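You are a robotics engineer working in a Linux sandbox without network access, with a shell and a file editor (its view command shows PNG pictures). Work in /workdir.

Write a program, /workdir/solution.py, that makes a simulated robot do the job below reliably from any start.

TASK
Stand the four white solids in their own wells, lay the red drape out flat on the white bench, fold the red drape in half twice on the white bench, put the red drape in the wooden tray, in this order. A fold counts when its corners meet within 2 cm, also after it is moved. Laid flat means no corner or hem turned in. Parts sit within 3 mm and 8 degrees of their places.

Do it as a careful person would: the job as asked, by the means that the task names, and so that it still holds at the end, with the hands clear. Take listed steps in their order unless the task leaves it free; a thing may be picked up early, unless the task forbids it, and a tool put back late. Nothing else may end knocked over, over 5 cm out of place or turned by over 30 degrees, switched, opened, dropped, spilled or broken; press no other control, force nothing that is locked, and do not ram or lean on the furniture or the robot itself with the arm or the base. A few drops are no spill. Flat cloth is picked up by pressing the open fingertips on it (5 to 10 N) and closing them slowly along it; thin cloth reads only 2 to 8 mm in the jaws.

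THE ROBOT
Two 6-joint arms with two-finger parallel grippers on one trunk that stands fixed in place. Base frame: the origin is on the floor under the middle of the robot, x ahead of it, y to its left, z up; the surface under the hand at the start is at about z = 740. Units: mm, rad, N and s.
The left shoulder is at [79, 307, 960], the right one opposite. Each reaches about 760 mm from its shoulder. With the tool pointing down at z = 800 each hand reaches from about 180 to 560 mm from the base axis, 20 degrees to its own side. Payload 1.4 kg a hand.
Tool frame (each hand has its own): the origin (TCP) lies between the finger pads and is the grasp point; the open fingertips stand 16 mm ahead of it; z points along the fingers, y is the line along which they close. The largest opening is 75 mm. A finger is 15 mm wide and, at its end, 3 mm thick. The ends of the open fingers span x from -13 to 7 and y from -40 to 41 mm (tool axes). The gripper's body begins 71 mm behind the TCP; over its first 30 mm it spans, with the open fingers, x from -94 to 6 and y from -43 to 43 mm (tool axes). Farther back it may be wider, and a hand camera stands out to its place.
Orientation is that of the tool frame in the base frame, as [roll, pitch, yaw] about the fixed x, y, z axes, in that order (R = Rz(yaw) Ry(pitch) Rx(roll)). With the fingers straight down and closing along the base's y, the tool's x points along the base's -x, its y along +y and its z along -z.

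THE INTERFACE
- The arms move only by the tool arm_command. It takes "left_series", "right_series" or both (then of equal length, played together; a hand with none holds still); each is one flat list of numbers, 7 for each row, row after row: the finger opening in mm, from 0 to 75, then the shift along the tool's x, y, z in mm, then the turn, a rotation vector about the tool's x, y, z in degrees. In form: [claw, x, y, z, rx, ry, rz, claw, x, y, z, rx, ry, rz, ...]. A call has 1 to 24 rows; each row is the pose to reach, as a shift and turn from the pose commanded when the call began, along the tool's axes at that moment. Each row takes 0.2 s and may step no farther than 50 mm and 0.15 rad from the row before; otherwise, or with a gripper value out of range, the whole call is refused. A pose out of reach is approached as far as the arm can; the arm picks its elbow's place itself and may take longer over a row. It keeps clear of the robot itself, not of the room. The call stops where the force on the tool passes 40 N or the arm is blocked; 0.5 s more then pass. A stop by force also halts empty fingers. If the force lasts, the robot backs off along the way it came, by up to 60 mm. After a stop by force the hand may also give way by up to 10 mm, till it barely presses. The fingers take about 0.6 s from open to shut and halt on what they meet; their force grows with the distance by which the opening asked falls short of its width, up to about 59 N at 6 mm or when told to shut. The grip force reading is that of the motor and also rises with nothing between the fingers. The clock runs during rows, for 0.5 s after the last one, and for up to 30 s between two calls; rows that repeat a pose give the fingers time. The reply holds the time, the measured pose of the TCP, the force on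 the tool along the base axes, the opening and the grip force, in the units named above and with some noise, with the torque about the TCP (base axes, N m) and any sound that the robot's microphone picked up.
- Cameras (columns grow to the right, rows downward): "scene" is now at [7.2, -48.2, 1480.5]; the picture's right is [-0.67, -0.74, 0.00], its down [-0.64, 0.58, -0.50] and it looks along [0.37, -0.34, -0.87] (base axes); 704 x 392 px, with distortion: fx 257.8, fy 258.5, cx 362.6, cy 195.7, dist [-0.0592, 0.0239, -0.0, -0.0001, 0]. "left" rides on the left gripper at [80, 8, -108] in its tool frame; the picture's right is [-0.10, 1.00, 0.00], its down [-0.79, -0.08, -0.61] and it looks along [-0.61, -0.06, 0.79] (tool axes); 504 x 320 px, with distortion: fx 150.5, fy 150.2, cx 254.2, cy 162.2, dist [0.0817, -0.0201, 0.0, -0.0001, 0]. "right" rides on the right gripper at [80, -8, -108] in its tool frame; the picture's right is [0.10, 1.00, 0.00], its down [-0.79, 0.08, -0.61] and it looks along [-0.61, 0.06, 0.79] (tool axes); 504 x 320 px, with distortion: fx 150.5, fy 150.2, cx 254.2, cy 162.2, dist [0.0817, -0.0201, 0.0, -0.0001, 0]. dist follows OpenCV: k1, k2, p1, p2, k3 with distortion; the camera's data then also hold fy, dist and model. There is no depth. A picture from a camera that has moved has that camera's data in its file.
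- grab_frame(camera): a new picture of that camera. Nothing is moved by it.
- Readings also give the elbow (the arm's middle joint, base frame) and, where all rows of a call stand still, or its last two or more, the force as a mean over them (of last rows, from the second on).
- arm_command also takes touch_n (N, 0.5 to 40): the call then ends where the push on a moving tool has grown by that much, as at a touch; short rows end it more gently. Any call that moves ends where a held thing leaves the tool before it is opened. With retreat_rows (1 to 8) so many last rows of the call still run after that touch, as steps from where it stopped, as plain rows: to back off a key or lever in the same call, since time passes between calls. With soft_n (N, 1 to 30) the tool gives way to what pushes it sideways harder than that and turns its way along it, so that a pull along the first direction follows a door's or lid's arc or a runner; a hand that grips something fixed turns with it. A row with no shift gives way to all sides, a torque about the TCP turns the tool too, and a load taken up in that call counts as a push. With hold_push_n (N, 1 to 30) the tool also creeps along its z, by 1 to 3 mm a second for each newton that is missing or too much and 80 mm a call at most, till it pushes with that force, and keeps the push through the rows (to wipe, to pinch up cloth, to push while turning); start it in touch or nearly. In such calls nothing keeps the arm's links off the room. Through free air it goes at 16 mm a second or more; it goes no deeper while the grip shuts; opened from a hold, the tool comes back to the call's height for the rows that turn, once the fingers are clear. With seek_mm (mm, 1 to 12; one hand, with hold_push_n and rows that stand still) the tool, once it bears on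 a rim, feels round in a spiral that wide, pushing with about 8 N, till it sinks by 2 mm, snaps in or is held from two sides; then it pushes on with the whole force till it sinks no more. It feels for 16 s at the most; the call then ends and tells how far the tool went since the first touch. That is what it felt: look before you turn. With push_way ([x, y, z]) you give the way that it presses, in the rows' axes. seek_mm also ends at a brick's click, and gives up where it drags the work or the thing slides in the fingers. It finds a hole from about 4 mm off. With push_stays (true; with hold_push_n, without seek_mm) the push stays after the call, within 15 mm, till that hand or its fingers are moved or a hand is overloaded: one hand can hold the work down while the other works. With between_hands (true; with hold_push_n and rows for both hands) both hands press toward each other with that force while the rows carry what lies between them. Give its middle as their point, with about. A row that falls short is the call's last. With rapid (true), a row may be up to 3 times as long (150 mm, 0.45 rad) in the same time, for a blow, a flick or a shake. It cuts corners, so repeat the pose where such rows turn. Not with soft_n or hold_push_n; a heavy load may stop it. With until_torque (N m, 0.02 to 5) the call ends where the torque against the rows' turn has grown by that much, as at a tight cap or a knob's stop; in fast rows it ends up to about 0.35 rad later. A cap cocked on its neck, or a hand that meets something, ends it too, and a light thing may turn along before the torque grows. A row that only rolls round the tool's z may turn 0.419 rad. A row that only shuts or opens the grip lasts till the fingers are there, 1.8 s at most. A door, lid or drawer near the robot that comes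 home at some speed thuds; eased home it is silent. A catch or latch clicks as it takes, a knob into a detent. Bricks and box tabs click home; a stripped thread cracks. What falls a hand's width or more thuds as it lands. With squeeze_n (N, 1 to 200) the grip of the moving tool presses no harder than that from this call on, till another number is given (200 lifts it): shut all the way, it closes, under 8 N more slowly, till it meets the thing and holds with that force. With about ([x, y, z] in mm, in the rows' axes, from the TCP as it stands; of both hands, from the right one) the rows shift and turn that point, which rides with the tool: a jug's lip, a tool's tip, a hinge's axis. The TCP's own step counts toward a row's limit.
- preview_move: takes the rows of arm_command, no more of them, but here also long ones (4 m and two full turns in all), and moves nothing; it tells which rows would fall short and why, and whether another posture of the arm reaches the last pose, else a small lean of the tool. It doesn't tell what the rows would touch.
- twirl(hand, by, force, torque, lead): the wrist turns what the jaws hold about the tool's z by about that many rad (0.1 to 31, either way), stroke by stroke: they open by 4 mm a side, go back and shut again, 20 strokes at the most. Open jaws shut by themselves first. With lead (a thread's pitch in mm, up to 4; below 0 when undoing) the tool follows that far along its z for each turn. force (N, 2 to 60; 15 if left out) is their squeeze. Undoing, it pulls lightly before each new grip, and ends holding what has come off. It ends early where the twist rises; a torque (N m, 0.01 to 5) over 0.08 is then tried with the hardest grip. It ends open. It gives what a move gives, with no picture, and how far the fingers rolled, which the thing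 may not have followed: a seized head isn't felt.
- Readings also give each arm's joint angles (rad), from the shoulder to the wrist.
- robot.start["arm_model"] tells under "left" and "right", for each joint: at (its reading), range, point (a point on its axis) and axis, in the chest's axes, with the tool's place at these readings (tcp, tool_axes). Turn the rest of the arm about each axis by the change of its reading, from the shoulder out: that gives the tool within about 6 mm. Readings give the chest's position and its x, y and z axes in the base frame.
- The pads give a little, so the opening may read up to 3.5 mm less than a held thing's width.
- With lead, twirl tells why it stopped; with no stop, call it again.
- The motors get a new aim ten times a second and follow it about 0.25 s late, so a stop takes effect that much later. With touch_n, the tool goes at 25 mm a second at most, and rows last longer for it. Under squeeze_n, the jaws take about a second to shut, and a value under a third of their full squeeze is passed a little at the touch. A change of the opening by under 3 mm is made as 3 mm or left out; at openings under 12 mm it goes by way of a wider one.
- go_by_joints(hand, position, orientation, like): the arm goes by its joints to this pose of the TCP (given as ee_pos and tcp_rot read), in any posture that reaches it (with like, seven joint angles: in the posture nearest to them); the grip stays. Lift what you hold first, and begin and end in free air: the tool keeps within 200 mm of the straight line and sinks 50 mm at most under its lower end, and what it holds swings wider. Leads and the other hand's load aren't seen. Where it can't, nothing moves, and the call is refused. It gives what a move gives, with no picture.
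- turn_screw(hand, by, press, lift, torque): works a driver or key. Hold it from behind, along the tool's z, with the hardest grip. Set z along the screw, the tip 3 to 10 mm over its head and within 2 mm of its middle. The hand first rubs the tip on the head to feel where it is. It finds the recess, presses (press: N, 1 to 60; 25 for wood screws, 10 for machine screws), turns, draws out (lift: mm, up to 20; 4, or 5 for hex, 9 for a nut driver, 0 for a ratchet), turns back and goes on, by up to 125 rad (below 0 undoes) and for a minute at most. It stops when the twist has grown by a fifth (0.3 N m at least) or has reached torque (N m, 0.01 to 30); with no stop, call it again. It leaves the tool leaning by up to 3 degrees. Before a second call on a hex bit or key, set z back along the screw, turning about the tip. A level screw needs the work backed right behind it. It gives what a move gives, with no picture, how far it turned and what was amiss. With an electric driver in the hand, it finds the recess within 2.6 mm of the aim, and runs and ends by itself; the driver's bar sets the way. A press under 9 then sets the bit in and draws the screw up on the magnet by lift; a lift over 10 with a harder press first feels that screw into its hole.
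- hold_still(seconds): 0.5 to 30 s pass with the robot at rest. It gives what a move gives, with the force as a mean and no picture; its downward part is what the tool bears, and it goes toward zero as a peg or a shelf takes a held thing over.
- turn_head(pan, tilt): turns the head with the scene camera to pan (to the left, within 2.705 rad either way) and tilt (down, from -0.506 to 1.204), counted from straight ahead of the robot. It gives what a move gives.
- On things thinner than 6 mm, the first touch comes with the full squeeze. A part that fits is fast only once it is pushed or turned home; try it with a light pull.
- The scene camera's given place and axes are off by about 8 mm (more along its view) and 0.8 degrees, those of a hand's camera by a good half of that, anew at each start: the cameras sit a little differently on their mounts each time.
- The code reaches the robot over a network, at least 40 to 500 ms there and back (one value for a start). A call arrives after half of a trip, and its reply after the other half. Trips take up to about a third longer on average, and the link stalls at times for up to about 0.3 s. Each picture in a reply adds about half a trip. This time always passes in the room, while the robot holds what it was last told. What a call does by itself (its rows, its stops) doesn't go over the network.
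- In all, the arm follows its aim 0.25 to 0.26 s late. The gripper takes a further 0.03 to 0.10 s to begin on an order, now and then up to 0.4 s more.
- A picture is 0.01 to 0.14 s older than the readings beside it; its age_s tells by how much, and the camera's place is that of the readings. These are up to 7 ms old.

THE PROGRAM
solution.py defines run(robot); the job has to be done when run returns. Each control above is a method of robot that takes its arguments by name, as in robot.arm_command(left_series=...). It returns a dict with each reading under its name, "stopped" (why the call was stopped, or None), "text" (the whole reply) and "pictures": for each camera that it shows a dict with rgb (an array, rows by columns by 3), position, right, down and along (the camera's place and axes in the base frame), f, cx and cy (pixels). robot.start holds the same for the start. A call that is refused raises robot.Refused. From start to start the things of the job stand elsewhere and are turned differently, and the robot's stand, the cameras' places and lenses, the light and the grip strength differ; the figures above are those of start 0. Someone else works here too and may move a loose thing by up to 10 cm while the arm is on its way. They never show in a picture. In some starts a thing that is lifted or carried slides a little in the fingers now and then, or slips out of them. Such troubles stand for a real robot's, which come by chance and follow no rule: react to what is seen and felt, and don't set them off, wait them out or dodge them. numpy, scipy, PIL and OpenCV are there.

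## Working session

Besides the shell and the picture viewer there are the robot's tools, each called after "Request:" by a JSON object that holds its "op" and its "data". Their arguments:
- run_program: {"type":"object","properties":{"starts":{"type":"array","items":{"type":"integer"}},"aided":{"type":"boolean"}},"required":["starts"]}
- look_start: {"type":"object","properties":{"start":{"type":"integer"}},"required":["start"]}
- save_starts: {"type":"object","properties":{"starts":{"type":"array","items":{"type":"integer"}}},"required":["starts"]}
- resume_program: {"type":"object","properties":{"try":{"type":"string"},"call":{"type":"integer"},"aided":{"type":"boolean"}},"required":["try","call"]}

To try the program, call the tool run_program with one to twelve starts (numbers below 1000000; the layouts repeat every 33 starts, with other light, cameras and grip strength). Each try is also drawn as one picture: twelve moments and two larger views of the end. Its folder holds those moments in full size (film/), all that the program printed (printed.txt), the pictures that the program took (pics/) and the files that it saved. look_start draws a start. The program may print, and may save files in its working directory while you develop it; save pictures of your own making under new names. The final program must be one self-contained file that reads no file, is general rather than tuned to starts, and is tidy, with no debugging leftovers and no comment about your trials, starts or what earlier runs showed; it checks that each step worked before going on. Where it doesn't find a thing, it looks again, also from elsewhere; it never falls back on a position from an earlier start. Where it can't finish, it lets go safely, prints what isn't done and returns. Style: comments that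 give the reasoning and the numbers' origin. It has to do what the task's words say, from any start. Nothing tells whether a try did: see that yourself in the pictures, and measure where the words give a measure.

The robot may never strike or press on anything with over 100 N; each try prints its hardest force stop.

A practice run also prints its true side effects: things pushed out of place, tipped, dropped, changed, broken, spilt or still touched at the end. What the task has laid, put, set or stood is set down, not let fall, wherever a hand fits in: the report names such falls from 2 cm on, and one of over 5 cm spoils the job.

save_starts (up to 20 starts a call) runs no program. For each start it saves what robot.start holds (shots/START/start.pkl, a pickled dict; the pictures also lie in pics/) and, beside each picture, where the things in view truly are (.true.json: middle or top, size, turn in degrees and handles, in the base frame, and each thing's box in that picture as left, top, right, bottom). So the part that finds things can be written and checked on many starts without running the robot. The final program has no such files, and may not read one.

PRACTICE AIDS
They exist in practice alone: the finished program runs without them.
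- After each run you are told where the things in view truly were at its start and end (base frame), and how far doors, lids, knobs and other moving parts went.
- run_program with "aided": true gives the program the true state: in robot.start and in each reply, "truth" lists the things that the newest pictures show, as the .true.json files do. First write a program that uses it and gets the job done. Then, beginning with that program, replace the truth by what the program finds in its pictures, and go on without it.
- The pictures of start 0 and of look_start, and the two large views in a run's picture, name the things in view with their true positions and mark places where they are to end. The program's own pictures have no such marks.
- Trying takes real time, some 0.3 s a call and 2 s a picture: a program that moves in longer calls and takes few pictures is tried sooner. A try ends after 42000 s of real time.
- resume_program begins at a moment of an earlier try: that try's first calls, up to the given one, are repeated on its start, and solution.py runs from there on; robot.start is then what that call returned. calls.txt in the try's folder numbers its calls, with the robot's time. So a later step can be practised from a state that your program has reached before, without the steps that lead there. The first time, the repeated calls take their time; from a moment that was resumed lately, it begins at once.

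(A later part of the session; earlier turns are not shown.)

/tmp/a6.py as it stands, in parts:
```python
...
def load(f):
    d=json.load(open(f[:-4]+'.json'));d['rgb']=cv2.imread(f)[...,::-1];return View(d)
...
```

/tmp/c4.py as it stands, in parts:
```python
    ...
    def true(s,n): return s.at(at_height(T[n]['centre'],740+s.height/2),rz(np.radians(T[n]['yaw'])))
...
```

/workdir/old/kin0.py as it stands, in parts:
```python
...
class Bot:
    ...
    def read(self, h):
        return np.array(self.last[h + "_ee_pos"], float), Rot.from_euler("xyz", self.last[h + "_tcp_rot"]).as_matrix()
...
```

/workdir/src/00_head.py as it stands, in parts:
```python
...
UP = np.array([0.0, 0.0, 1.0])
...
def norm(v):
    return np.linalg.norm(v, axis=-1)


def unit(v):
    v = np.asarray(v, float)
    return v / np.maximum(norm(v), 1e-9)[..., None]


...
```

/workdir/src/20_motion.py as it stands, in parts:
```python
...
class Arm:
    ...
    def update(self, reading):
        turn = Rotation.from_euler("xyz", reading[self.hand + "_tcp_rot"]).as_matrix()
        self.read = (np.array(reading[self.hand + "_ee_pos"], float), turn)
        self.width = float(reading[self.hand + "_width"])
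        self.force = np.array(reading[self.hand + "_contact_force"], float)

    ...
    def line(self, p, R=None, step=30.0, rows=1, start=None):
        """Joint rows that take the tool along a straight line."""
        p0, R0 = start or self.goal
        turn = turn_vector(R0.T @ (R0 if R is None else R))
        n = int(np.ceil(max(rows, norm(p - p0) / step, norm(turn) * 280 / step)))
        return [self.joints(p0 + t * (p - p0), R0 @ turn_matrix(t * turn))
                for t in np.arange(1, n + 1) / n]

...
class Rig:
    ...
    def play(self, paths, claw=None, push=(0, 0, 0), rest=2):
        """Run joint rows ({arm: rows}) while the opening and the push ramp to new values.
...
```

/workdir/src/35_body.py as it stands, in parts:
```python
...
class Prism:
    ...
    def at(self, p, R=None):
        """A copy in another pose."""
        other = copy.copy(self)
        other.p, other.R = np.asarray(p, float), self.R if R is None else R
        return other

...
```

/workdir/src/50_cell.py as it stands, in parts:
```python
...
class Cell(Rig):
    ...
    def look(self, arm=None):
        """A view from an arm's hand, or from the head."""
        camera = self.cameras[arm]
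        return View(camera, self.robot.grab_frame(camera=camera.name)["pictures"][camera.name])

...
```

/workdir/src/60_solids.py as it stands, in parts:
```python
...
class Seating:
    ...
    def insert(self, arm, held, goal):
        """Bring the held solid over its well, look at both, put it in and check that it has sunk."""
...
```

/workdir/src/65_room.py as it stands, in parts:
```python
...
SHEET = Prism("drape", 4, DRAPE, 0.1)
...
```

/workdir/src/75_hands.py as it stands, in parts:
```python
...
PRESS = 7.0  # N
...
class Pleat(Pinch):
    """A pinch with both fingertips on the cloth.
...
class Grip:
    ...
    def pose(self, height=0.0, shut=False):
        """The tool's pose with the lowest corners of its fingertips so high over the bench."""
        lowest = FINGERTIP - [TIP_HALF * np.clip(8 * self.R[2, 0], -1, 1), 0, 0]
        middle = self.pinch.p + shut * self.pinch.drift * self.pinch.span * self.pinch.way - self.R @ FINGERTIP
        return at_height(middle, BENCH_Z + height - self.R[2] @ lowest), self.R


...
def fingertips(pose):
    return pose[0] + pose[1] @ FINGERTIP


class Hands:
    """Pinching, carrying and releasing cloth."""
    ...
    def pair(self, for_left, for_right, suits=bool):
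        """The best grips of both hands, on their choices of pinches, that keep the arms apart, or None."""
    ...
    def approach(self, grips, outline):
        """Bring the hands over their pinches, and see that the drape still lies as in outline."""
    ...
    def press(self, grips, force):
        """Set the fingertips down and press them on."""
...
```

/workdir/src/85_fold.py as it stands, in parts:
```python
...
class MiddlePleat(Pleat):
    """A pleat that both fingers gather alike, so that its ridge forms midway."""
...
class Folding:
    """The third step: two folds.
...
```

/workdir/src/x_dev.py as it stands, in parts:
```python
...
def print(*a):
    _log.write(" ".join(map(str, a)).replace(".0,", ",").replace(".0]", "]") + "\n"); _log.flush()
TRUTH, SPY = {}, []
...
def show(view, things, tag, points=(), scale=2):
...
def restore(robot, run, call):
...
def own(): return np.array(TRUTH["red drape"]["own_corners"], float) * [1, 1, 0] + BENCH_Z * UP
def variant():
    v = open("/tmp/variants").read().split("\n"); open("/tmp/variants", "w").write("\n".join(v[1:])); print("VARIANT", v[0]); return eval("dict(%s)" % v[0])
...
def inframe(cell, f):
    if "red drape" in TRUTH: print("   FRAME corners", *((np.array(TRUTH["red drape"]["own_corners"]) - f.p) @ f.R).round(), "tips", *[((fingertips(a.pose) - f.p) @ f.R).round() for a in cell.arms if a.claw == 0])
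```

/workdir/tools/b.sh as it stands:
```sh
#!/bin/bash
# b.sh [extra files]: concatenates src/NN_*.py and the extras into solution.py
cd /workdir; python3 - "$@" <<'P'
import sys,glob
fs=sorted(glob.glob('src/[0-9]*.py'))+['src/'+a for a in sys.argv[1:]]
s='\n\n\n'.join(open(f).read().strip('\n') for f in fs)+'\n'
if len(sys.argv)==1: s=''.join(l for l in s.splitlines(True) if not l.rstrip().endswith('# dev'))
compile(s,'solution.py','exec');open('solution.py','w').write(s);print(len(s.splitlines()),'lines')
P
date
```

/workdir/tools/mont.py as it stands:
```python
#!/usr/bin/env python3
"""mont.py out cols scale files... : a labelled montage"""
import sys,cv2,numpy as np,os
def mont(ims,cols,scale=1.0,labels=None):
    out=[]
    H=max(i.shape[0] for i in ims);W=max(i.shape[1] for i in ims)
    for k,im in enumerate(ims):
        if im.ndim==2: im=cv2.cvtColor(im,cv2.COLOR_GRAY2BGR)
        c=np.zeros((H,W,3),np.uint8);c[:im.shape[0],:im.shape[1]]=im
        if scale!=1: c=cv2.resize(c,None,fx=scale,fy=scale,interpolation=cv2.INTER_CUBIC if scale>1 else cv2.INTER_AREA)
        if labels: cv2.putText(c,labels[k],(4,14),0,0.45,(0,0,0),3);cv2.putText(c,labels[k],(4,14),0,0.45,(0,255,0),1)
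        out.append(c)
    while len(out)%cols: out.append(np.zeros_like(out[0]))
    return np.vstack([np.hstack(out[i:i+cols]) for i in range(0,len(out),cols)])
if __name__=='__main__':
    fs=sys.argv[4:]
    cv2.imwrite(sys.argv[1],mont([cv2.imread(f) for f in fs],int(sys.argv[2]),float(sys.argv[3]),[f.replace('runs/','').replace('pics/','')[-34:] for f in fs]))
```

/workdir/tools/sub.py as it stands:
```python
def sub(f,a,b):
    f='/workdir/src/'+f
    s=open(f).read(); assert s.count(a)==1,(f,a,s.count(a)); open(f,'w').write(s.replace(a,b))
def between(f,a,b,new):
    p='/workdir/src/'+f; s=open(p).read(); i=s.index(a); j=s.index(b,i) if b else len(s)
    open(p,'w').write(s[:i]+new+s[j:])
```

```bash
cd /workdir && python3 - <<'E'
import json,glob
f=sorted(glob.glob('shots/0/pics/*scene*.true.json'))[0]
d=json.load(open(f))
for t in (d if isinstance(d,list) else d.get('things',d)):
    if 'drape' in str(t)[:80]: print(t)
E
ls runs/076_start102 runs/076_start102/pics | head -70; cat tools/top.py; cat tools/crop.py
```

```text
{'name': 'red drape', 'centre': [317.0, -185.0, 758.0], 'corners': [[332.0, -60.0, 741.0], [200.0, -230.0, 741.0], [332.0, -317.0, 741.0], [420.0, -201.0, 752.0]], 'top_z': 809.0, 'own_corners': [[366.0, -192.0, 741.0], [332.0, -60.0, 741.0], [288.0, -206.0, 748.0], [332.0, -317.0, 741.0]], 'lies_open': 0.23, 'box': [295, 197, 370, 260]}
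runs/076_start102:
calls.txt
dbg_350_got.jpg
dbg_350_got.pkl
dbg_356_hang.jpg
dbg_356_hang.pkl
dbg_362_folded.jpg
dbg_362_folded.pkl
dbg_378_turned.jpg
dbg_378_turned.pkl
dbg_390_got.jpg
dbg_390_got.pkl
dbg_395_hang.jpg
dbg_395_hang.pkl
dbg_401_folded.jpg
dbg_401_folded.pkl
dbg_402_stow.jpg
dbg_402_stow.pkl
dbg_423_stow.jpg
dbg_423_stow.pkl
dbg_444_stow.jpg
dbg_444_stow.pkl
dbg_461_stow.jpg
dbg_461_stow.pkl
film
film.png
keep_362.pkl
keep_378.pkl
keep_401.pkl
keep_402.pkl
keep_423.pkl
keep_444.pkl
keep_461.pkl
log.txt
pics
printed.txt
solution.py
texts.txt

runs/076_start102/pics:
385_scene.json
385_scene.png
386_scene.json
386_scene.png
390_left.json
390_left.png
391_right.json
391_right.png
398_scene.json
398_scene.png
404_scene.json
404_scene.png
410_scene.json
410_scene.png
411_scene.json
411_scene.png
415_left.json
415_left.png
416_right.json
416_right.png
426_scene.json
426_scene.png
430_left.json
430_left.png
431_right.json
431_right.png
438_scene.json
438_scene.png
443_scene.json
443_scene.png
"""top.py cols px half files: rectified views from above round the drape (x up, y left), true corners as dots"""
import sys
exec(open('/workdir/tools/lib.py').read())
cols,px,half=map(int,sys.argv[1:4]); ims=[]
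for f in sys.argv[4:]:
    v,_,_,T=load_dbg(f[:-4]+'.pkl'); o=np.array(T['red drape']['own_corners'],float) if 'red drape' in T else None
    P=Outline(v).points; c=(P.max(0)+P.min(0))/2
    g=np.linspace(half,-half,px); G=np.dstack([*np.meshgrid(g,g,indexing='ij'),np.zeros((px,px))])+c
    im=np.uint8(np.clip(sample(v.colour,v.project(G))[...,::-1],0,1.15)**.8*225).copy()
    for i,p in enumerate(o if o is not None else []): cv2.circle(im,tuple(int(x) for x in ((c-p)[[1,0]]/half+1)*px/2),2,[(0,255,0),(255,0,0),(0,255,255),(255,255,0)][i],-1)
    cv2.putText(im,f.split('start')[1].replace('dbg_','')[:-4],(3,12),0,.4,(0,90,0)); ims.append(im)
ims+=[np.zeros_like(ims[0])]*(-len(ims)%cols)
cv2.imwrite('/workdir/v/a.png',np.vstack([np.hstack(ims[i:i+cols]) for i in range(0,len(ims),cols)]))
#!/usr/bin/env python3
"""crop.py out cols scale x0 y0 x1 y1 files"""
import sys,cv2
from mont import mont
a=sys.argv;x0,y0,x1,y1=map(int,a[4:8]);fs=a[8:]
cv2.imwrite(a[1],mont([cv2.imread(f)[y0:y1,x0:x1] for f in fs],int(a[2]),float(a[3]),[f.replace('runs/','').replace('pics/','')[-30:] for f in fs]))
```

```bash
cd /workdir && python3 - <<'E'
import cv2,numpy as np
d='runs/076_start102/'
ims=[]
for f in ['pics/390_left.png','pics/391_right.png','pics/415_left.png','pics/416_right.png','pics/430_left.png','pics/431_right.png']:
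    im=cv2.imread(d+f).astype(np.float32)
    r=im[...,2]; red=(im[...,2]>1.5*im[...,1])
    lo,hi=np.percentile(r[red],[2,99.5])
    g=np.clip((cv2.GaussianBlur(r,(0,0),0.8)-lo)/(hi-lo),0,1)*255
    out=np.where(red[...,None],np.dstack([g*.5,g*.6,g]),im*.6)
    ims.append(cv2.resize(out,None,fx=1.5,fy=1.5))
cv2.imwrite('v/a.png',np.vstack([np.hstack(ims[i:i+2]) for i in (0,2,4)]))
E
```

```text
[ WARN:0@0.160] global loadsave.cpp:1063 imwrite_ Unsupported depth image for selected encoder is fallbacked to CV_8U.
```

View /workdir/v/a.png

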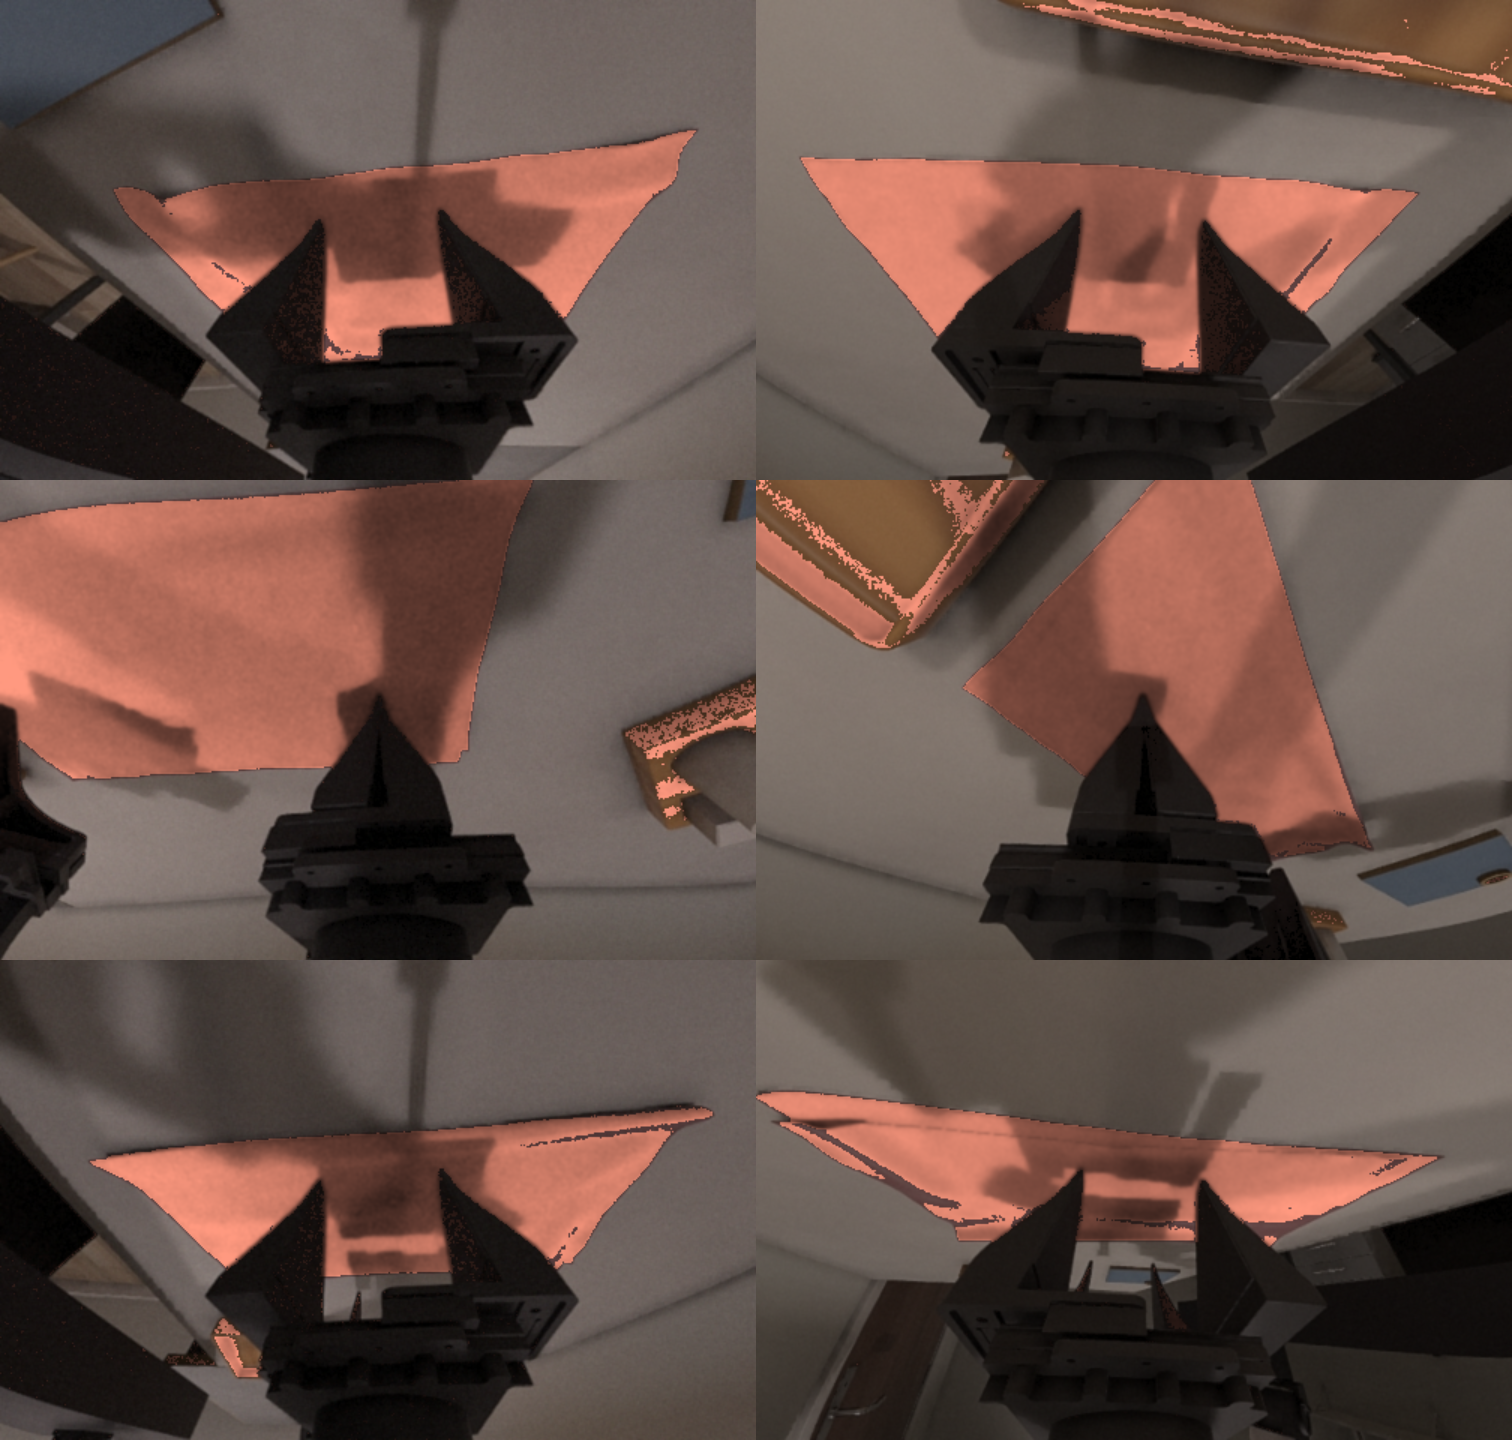

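```bash
cd /workdir && cat > src/x_run.py <<'E'


def main(robot):
    v = variant(); globals().update(v.get("g", {}))
    c, more = restore(robot, v["run"], v["call"])
    hands = Hands(c); f = Folding(hands, SHEET.at(*more["site"]))
    quad = f.quad(0.0)
    MiddlePleat.span = v.get("span", 72)
    frame = SHEET.at(own().mean(0), np.eye(3)); inframe(c, frame)
    for n, off in enumerate(v["offs"]):
        left, right = quad.middles[::2]; along = unit(right - left); away = np.cross(UP, along)
        pleats = [MiddlePleat(end + Pleat.margin * way + (MiddlePleat.span / 2 + off) * away, away) for end, way in ((left, along), (right, -along))]
        grips = hands.pair(*zip(pleats))
        if not n: hands.approach(grips, quad.outline)
        hands.press(grips, v.get("force", PRESS))
        o0, t0 = own(), [fingertips(a.pose) for a in c.arms]
        print("OFF", off, "torque", *[c.reply[a.hand + "_wrist_torque"] for a in c.arms])
        c.play({g.arm: g.arm.line(*g.pose(shut=True), rows=v.get("rows", 10)) for g in grips}, push=-v.get("force", PRESS) * UP, claw=0.0)
        for a in c.arms: show(c.look(a), [], "shut")
        o1, t1 = own(), [fingertips(a.pose) for a in c.arms]
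        for k, (near, far) in enumerate(((0, 1), (3, 2))):
            print("   ", c.arms[k].hand, "before near %.0f far %.0f  after near %.0f far %.0f  hand moved %.0f width %.1f" % (
                t0[k][0] - o0[near][0], o0[far][0] - t0[k][0], t1[k][0] - o1[near][0], o1[far][0] - t1[k][0], t1[k][0] - t0[k][0], c.arms[k].width), "top", TRUTH["red drape"]["top_z"])
        if n + 1 == len(v["offs"]): break
        c.play({g.arm: g.arm.line(*g.pose(), rows=8) for g in grips}, push=-5 * UP, claw=MiddlePleat.span)
        c.play({g.arm: g.arm.line(*g.pose(30), 15) for g in grips})
        inframe(c, frame)
E
tools/b.sh x_dev.py x_run.py
cat > /tmp/variants <<'E'
run="073_start102",call=337,offs=(-8,0)
run="073_start102",call=337,offs=(10,0)
E
```

```text
2772 lines
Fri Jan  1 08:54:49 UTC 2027
```

Request:
{"op": "resume_program", "data": {"try": "073_start102", "call": 337, "aided": true}}

```text
start 102: the program ran to its end; ended at 612 s after 26 calls; force stops 0; side effects: drape is still touched; picture: runs/077_start102/film.png
truly, at the start (base frame, mm): wooden holder middle [518.0, 488.0, 752.0], turned 123.0 degrees; white cube middle [228.0, 381.0, 770.0], turned -77.0 degrees; white cylinder middle [336.0, 376.0, 783.0], turned 109.0 degrees; white six-sided prism middle [278.0, 503.0, 779.0], turned -68.0 degrees; white ball middle [209.0, 463.0, 774.0], turned -77.0 degrees; red drape middle [380.0, 122.0, 759.0], its own corners [[412.0, 154.0, 741.0], [303.0, 226.0, 741.0], [370.0, 54.0, 741.0], [491.0, 42.0, 741.0]], 25% lying open; white bench top [496.0, 140.0, 740.0], turned 90.0 degrees; drape tray top [343.0, -281.0, 745.0], turned -92.0 degrees; parts board middle [257.0, 431.0, 747.0], turned -77.0 degrees; wooden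 tray middle [343.0, -281.0, 754.0], turned -92.0 degrees
truly, at the end (base frame, mm): wooden holder middle [516.0, 488.0, 752.0], turned 123.0 degrees; white cube middle [567.0, 478.0, 770.0], turned -57.0 degrees; white cylinder middle [505.0, 435.0, 783.0], turned 170.0 degrees; red drape middle [414.0, 94.0, 744.0], its own corners [[269.0, 294.0, 741.0], [555.0, 295.0, 746.0], [555.0, -97.0, 741.0], [262.0, -101.0, 741.0]], 74% lying open; white bench top [496.0, 140.0, 740.0], turned 90.0 degrees; parts board middle [265.0, 431.0, 747.0], turned -77.0 degrees; wooden tray middle [346.0, -297.0, 754.0], turned -92.0 degrees
```

Request:
{"op": "resume_program", "data": {"try": "073_start102", "call": 337, "aided": true}}

```text
start 102: the program ran to its end; ended at 626 s after 27 calls; force stops 0; side effects: drape is still touched; picture: runs/078_start102/film.png
truly, at the start (base frame, mm): wooden holder middle [518.0, 488.0, 752.0], turned 123.0 degrees; white cube middle [228.0, 381.0, 770.0], turned -77.0 degrees; white cylinder middle [336.0, 376.0, 783.0], turned 109.0 degrees; white six-sided prism middle [278.0, 503.0, 779.0], turned -68.0 degrees; white ball middle [209.0, 463.0, 774.0], turned -77.0 degrees; red drape middle [380.0, 122.0, 759.0], its own corners [[412.0, 154.0, 741.0], [303.0, 226.0, 741.0], [370.0, 54.0, 741.0], [491.0, 42.0, 741.0]], 25% lying open; white bench top [496.0, 140.0, 740.0], turned 90.0 degrees; drape tray top [343.0, -281.0, 745.0], turned -92.0 degrees; parts board middle [257.0, 431.0, 747.0], turned -77.0 degrees; wooden tray middle [343.0, -281.0, 754.0], turned -92.0 degrees
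truly, at the end (base frame, mm): wooden holder middle [516.0, 488.0, 752.0], turned 123.0 degrees; white cube middle [567.0, 478.0, 770.0], turned -57.0 degrees; white cylinder middle [505.0, 435.0, 783.0], turned 170.0 degrees; red drape middle [434.0, 99.0, 744.0], its own corners [[314.0, 303.0, 741.0], [579.0, 297.0, 746.0], [577.0, -92.0, 741.0], [287.0, -93.0, 741.0]], 73% lying open; white bench top [496.0, 140.0, 740.0], turned 90.0 degrees; parts board middle [265.0, 431.0, 747.0], turned -77.0 degrees; wooden tray middle [346.0, -297.0, 754.0], turned -92.0 degrees
```

```bash
cd /workdir; cat runs/077*/log.txt runs/078*/log.txt | cut -c1-200; python3 tools/crop.py v/a.png 4 1.0 330 160 690 440 runs/077*/dbg*shut.jpg runs/078*/dbg*shut.jpg
```

```text
VARIANT run="073_start102",call=337,offs=(-8,0)
   refind holder 0.81 vs truth [-3.6  4.   2.2] tilt 0/0
   refind tray 0.89 None
   quad [421.4 101.3] len [392.7 388.5 387.9 375.6] blunt [6.4 3.9 1.3 4.4] waves [ 3.2  3.2 10.1  5.9] area 0.961
   FRAME corners [-190.  192.    1.] [189. 194.   4.] [ 193. -186.    1.] [-193. -200.    1.] tips
   agreement 1.00 left [447.9 276.5] [-90.   0.] 0.41
   agreement 1.00 right [450.9 -73.5] [90.  0.] 0.42
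OFF -8 torque [-0.05, -0.36, 0.04] [0.1, -0.23, 0]
    left before near 173 far 206  after near 150 far 155  hand moved 4 width 2.0 top 767.0
    right before near 186 far 200  after near 159 far 172  hand moved 1 width 9.4 top 767.0
   FRAME corners [-184.  187.    1.] [154. 199.   4.] [ 170. -184.    1.] [-184. -197.    1.] tips
OFF 0 torque [0.07, -0.4, -0.05] [0.04, -0.43, 0]
  ! stopped in row 8 (right hand): the held thing left the tool; the commanded pose is now the measured one [14.5, 14.3]
    left before near 177 far 160  after near 155 far 131  hand moved 10 width 2.0 top 774.0
    right before near 183 far 171  after near 161 far 132  hand moved 1 width 2.0 top 774.0
real 162
VARIANT run="073_start102",call=337,offs=(10,0)
   refind holder 0.81 vs truth [-3.6  4.   2.2] tilt 0/0
   refind tray 0.89 None
   quad [421.4 101.3] len [392.7 388.5 387.9 375.6] blunt [6.4 3.9 1.3 4.4] waves [ 3.2  3.2 10.1  5.9] area 0.961
   FRAME corners [-190.  192.    1.] [189. 194.   4.] [ 193. -186.    1.] [-193. -200.    1.] tips
   agreement 1.00 left [465.9 276.7] [-90.   0.] 0.41
   agreement 1.00 right [468.9 -73.3] [90.  0.] 0.42
OFF 10 torque [-0.01, -0.34, -0.03] [0.04, 0.09, -0.06]
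  ! stopped in row 9 (left hand): the held thing left the tool; the commanded pose is now the measured one [6.5, 7.8]
    left before near 194 far 185  after near 134 far 164  hand moved 1 width 2.0 top 764.0
    right before near 203 far 183  after near 178 far 135  hand moved 2 width 2.4 top 764.0
   FRAME corners [-130.  204.    1.] [185. 184.   4.] [ 154. -192.    1.] [-170. -187.    1.] tips
OFF 0 torque [0, 0, -0.08] [0.04, -0.3, 0.06]
    left before near 124 far 192  after near 101 far 164  hand moved -1 width 2.4 top 774.0
    right before near 167 far 157  after near 133 far 157  hand moved 2 width 2.6 top 774.0
real 222
```

View /workdir/v/a.png

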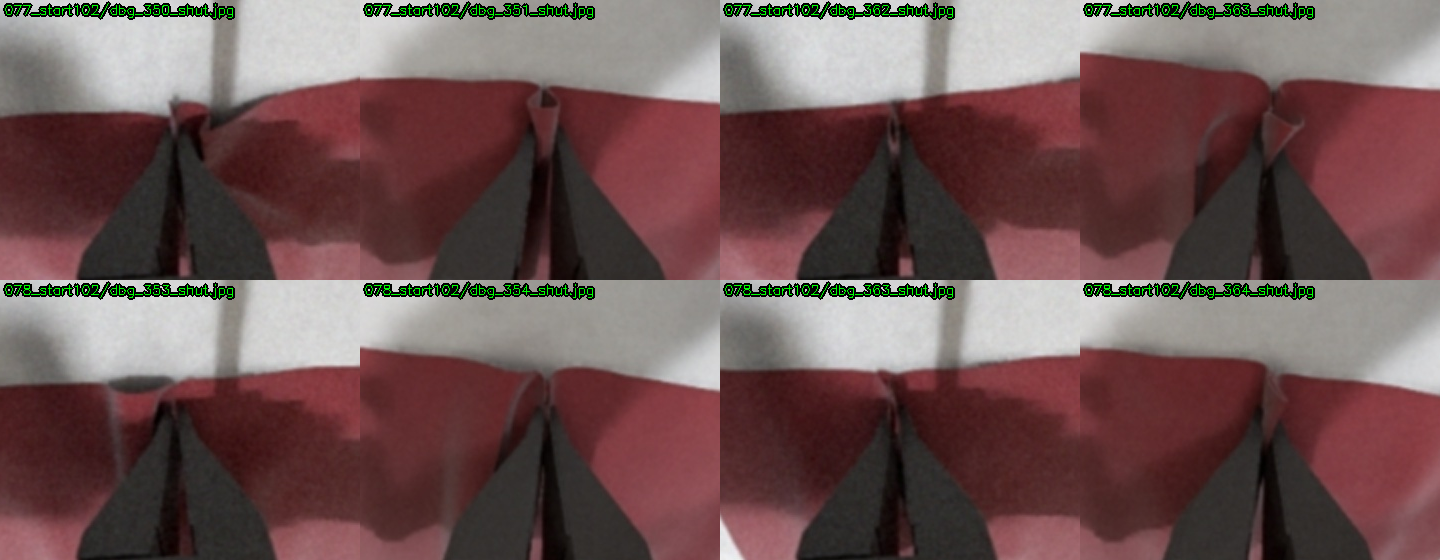

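```bash
cd /workdir && python3 - <<'E'
import re,glob,numpy as np
L=[]
for f in glob.glob('runs/*/log.txt'):
    for m in re.finditer(r'DRAPE \S* ?(\[\[.*?\]\]) open ([\d.]+)',open(f).read()):
        o=np.array(eval(m.group(1)),float); d=np.linalg.norm(o-np.roll(o,1,0),axis=1)
        L+=[(round(x),f.split('/')[1][4:]) for x in d if x>385]
import collections
print(sorted(collections.Counter(x for x,_ in set(L)).items()))
E
python3 - <<'E'
import sys; sys.path.insert(0,'/workdir/tools')
from sub import *
f='/workdir/src/x_run.py'
s=open(f).read()
s=s.replace('''        if n + 1 == len(v["offs"]): break
''','''        if n + 1 == len(v["offs"]):
            c.play({g.arm: g.arm.line(*g.pose(90, shut=True), 20) for g in grips})
            inframe(c, frame)
            for a in c.arms: show(c.look(a), [], "shut")
            break
''')
open(f,'w').write(s)
E
tools/b.sh x_dev.py x_run.py
cat > /tmp/variants <<'E'
run="073_start102",call=337,offs=(-5,),span=54
run="073_start102",call=337,offs=(7,),span=54
E
```

```text
[(385, 7), (386, 8), (387, 7), (388, 6), (389, 4), (390, 5), (391, 5), (392, 2), (393, 6), (394, 4), (395, 3), (396, 2), (398, 1), (399, 1)]
2776 lines
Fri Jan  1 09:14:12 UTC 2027
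```

Request:
{"op": "resume_program", "data": {"try": "073_start102", "call": 337, "aided": true}}

```text
start 102: the program ran to its end; ended at 596 s after 17 calls; force stops 0; side effects: drape is still touched; picture: runs/079_start102/film.png
truly, at the start (base frame, mm): wooden holder middle [518.0, 488.0, 752.0], turned 123.0 degrees; white cube middle [228.0, 381.0, 770.0], turned -77.0 degrees; white cylinder middle [336.0, 376.0, 783.0], turned 109.0 degrees; white six-sided prism middle [278.0, 503.0, 779.0], turned -68.0 degrees; white ball middle [209.0, 463.0, 774.0], turned -77.0 degrees; red drape middle [380.0, 122.0, 759.0], its own corners [[412.0, 154.0, 741.0], [303.0, 226.0, 741.0], [370.0, 54.0, 741.0], [491.0, 42.0, 741.0]], 25% lying open; white bench top [496.0, 140.0, 740.0], turned 90.0 degrees; drape tray top [343.0, -281.0, 745.0], turned -92.0 degrees; parts board middle [257.0, 431.0, 747.0], turned -77.0 degrees; wooden tray middle [343.0, -281.0, 754.0], turned -92.0 degrees
truly, at the end (base frame, mm): wooden holder middle [516.0, 488.0, 752.0], turned 123.0 degrees; white cube middle [567.0, 478.0, 770.0], turned -57.0 degrees; white cylinder middle [505.0, 435.0, 783.0], turned 170.0 degrees; white six-sided prism middle [462.0, 500.0, 779.0], turned -57.0 degrees; white ball middle [527.0, 541.0, 781.0], turned -62.0 degrees; red drape middle [426.0, 96.0, 771.0], its own corners [[303.0, 288.0, 741.0], [552.0, 291.0, 748.0], [550.0, -88.0, 741.0], [305.0, -100.0, 741.0]], 61% lying open; white bench top [496.0, 140.0, 740.0], turned 90.0 degrees; drape tray top [346.0, -297.0, 745.0], turned -92.0 degrees; parts board middle [265.0, 431.0, 747.0], turned -77.0 degrees; wooden tray middle [346.0, -297.0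, 754.0], turned -92.0 degrees
```

Request:
{"op": "resume_program", "data": {"try": "073_start102", "call": 337, "aided": true}}

```text
start 102: the program ran to its end; ended at 604 s after 16 calls; force stops 0; side effects: drape is still touched; picture: runs/080_start102/film.png
truly, at the start (base frame, mm): wooden holder middle [518.0, 488.0, 752.0], turned 123.0 degrees; white cube middle [228.0, 381.0, 770.0], turned -77.0 degrees; white cylinder middle [336.0, 376.0, 783.0], turned 109.0 degrees; white six-sided prism middle [278.0, 503.0, 779.0], turned -68.0 degrees; white ball middle [209.0, 463.0, 774.0], turned -77.0 degrees; red drape middle [380.0, 122.0, 759.0], its own corners [[412.0, 154.0, 741.0], [303.0, 226.0, 741.0], [370.0, 54.0, 741.0], [491.0, 42.0, 741.0]], 25% lying open; white bench top [496.0, 140.0, 740.0], turned 90.0 degrees; drape tray top [343.0, -281.0, 745.0], turned -92.0 degrees; parts board middle [257.0, 431.0, 747.0], turned -77.0 degrees; wooden tray middle [343.0, -281.0, 754.0], turned -92.0 degrees
truly, at the end (base frame, mm): wooden holder middle [516.0, 488.0, 752.0], turned 123.0 degrees; white cube middle [567.0, 478.0, 770.0], turned -57.0 degrees; white cylinder middle [505.0, 435.0, 783.0], turned 170.0 degrees; white six-sided prism middle [462.0, 500.0, 779.0], turned -57.0 degrees; white ball middle [527.0, 541.0, 781.0], turned -62.0 degrees; red drape middle [434.0, 97.0, 768.0], its own corners [[312.0, 296.0, 741.0], [566.0, 289.0, 748.0], [558.0, -90.0, 741.0], [299.0, -92.0, 741.0]], 64% lying open; white bench top [496.0, 140.0, 740.0], turned 90.0 degrees; drape tray top [346.0, -297.0, 745.0], turned -92.0 degrees; parts board middle [265.0, 431.0, 747.0], turned -77.0 degrees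; wooden tray middle [346.0, -297.0, 754.0], turned -92.0 degrees
```

```bash
cd /workdir; cat runs/079*/log.txt runs/080*/log.txt | grep -v "refind\|agreem\|quad"| cut -c1-200; python3 tools/crop.py v/a.png 4 1.0 330 160 690 440 runs/079*/dbg*shut.jpg runs/080*/dbg*shut.jpg
```

```text
VARIANT run="073_start102",call=337,offs=(-5,),span=54
   FRAME corners [-190.  192.    1.] [189. 194.   4.] [ 193. -186.    1.] [-193. -200.    1.] tips
OFF -5 torque [-0.09, -0.22, -0.12] [0.04, 0, 0]
    left before near 178 far 201  after near 167 far 181  hand moved 5 width 1.9 top 758.0
    right before near 187 far 199  after near 168 far 179  hand moved 1 width 11.4 top 758.0
   FRAME corners [-119.  187.    1.] [130. 190.   8.] [ 128. -189.    1.] [-117. -201.    1.] tips [ -4. 175.  93.] [  -3. -177.   93.]
real 90
VARIANT run="073_start102",call=337,offs=(7,),span=54
   FRAME corners [-190.  192.    1.] [189. 194.   4.] [ 193. -186.    1.] [-193. -200.    1.] tips
OFF 7 torque [-0.02, -0.22, 0.01] [0.01, -0.01, 0.12]
    left before near 190 far 189  after near 171 far 175  hand moved 1 width 2.4 top 760.0
    right before near 199 far 187  after near 178 far 169  hand moved 1 width 1.9 top 760.0
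   FRAME corners [-110.  195.    1.] [144. 188.   8.] [ 136. -191.    1.] [-123. -193.    1.] tips [  7. 175.  92.] [  10. -179.   91.]
real 93
```

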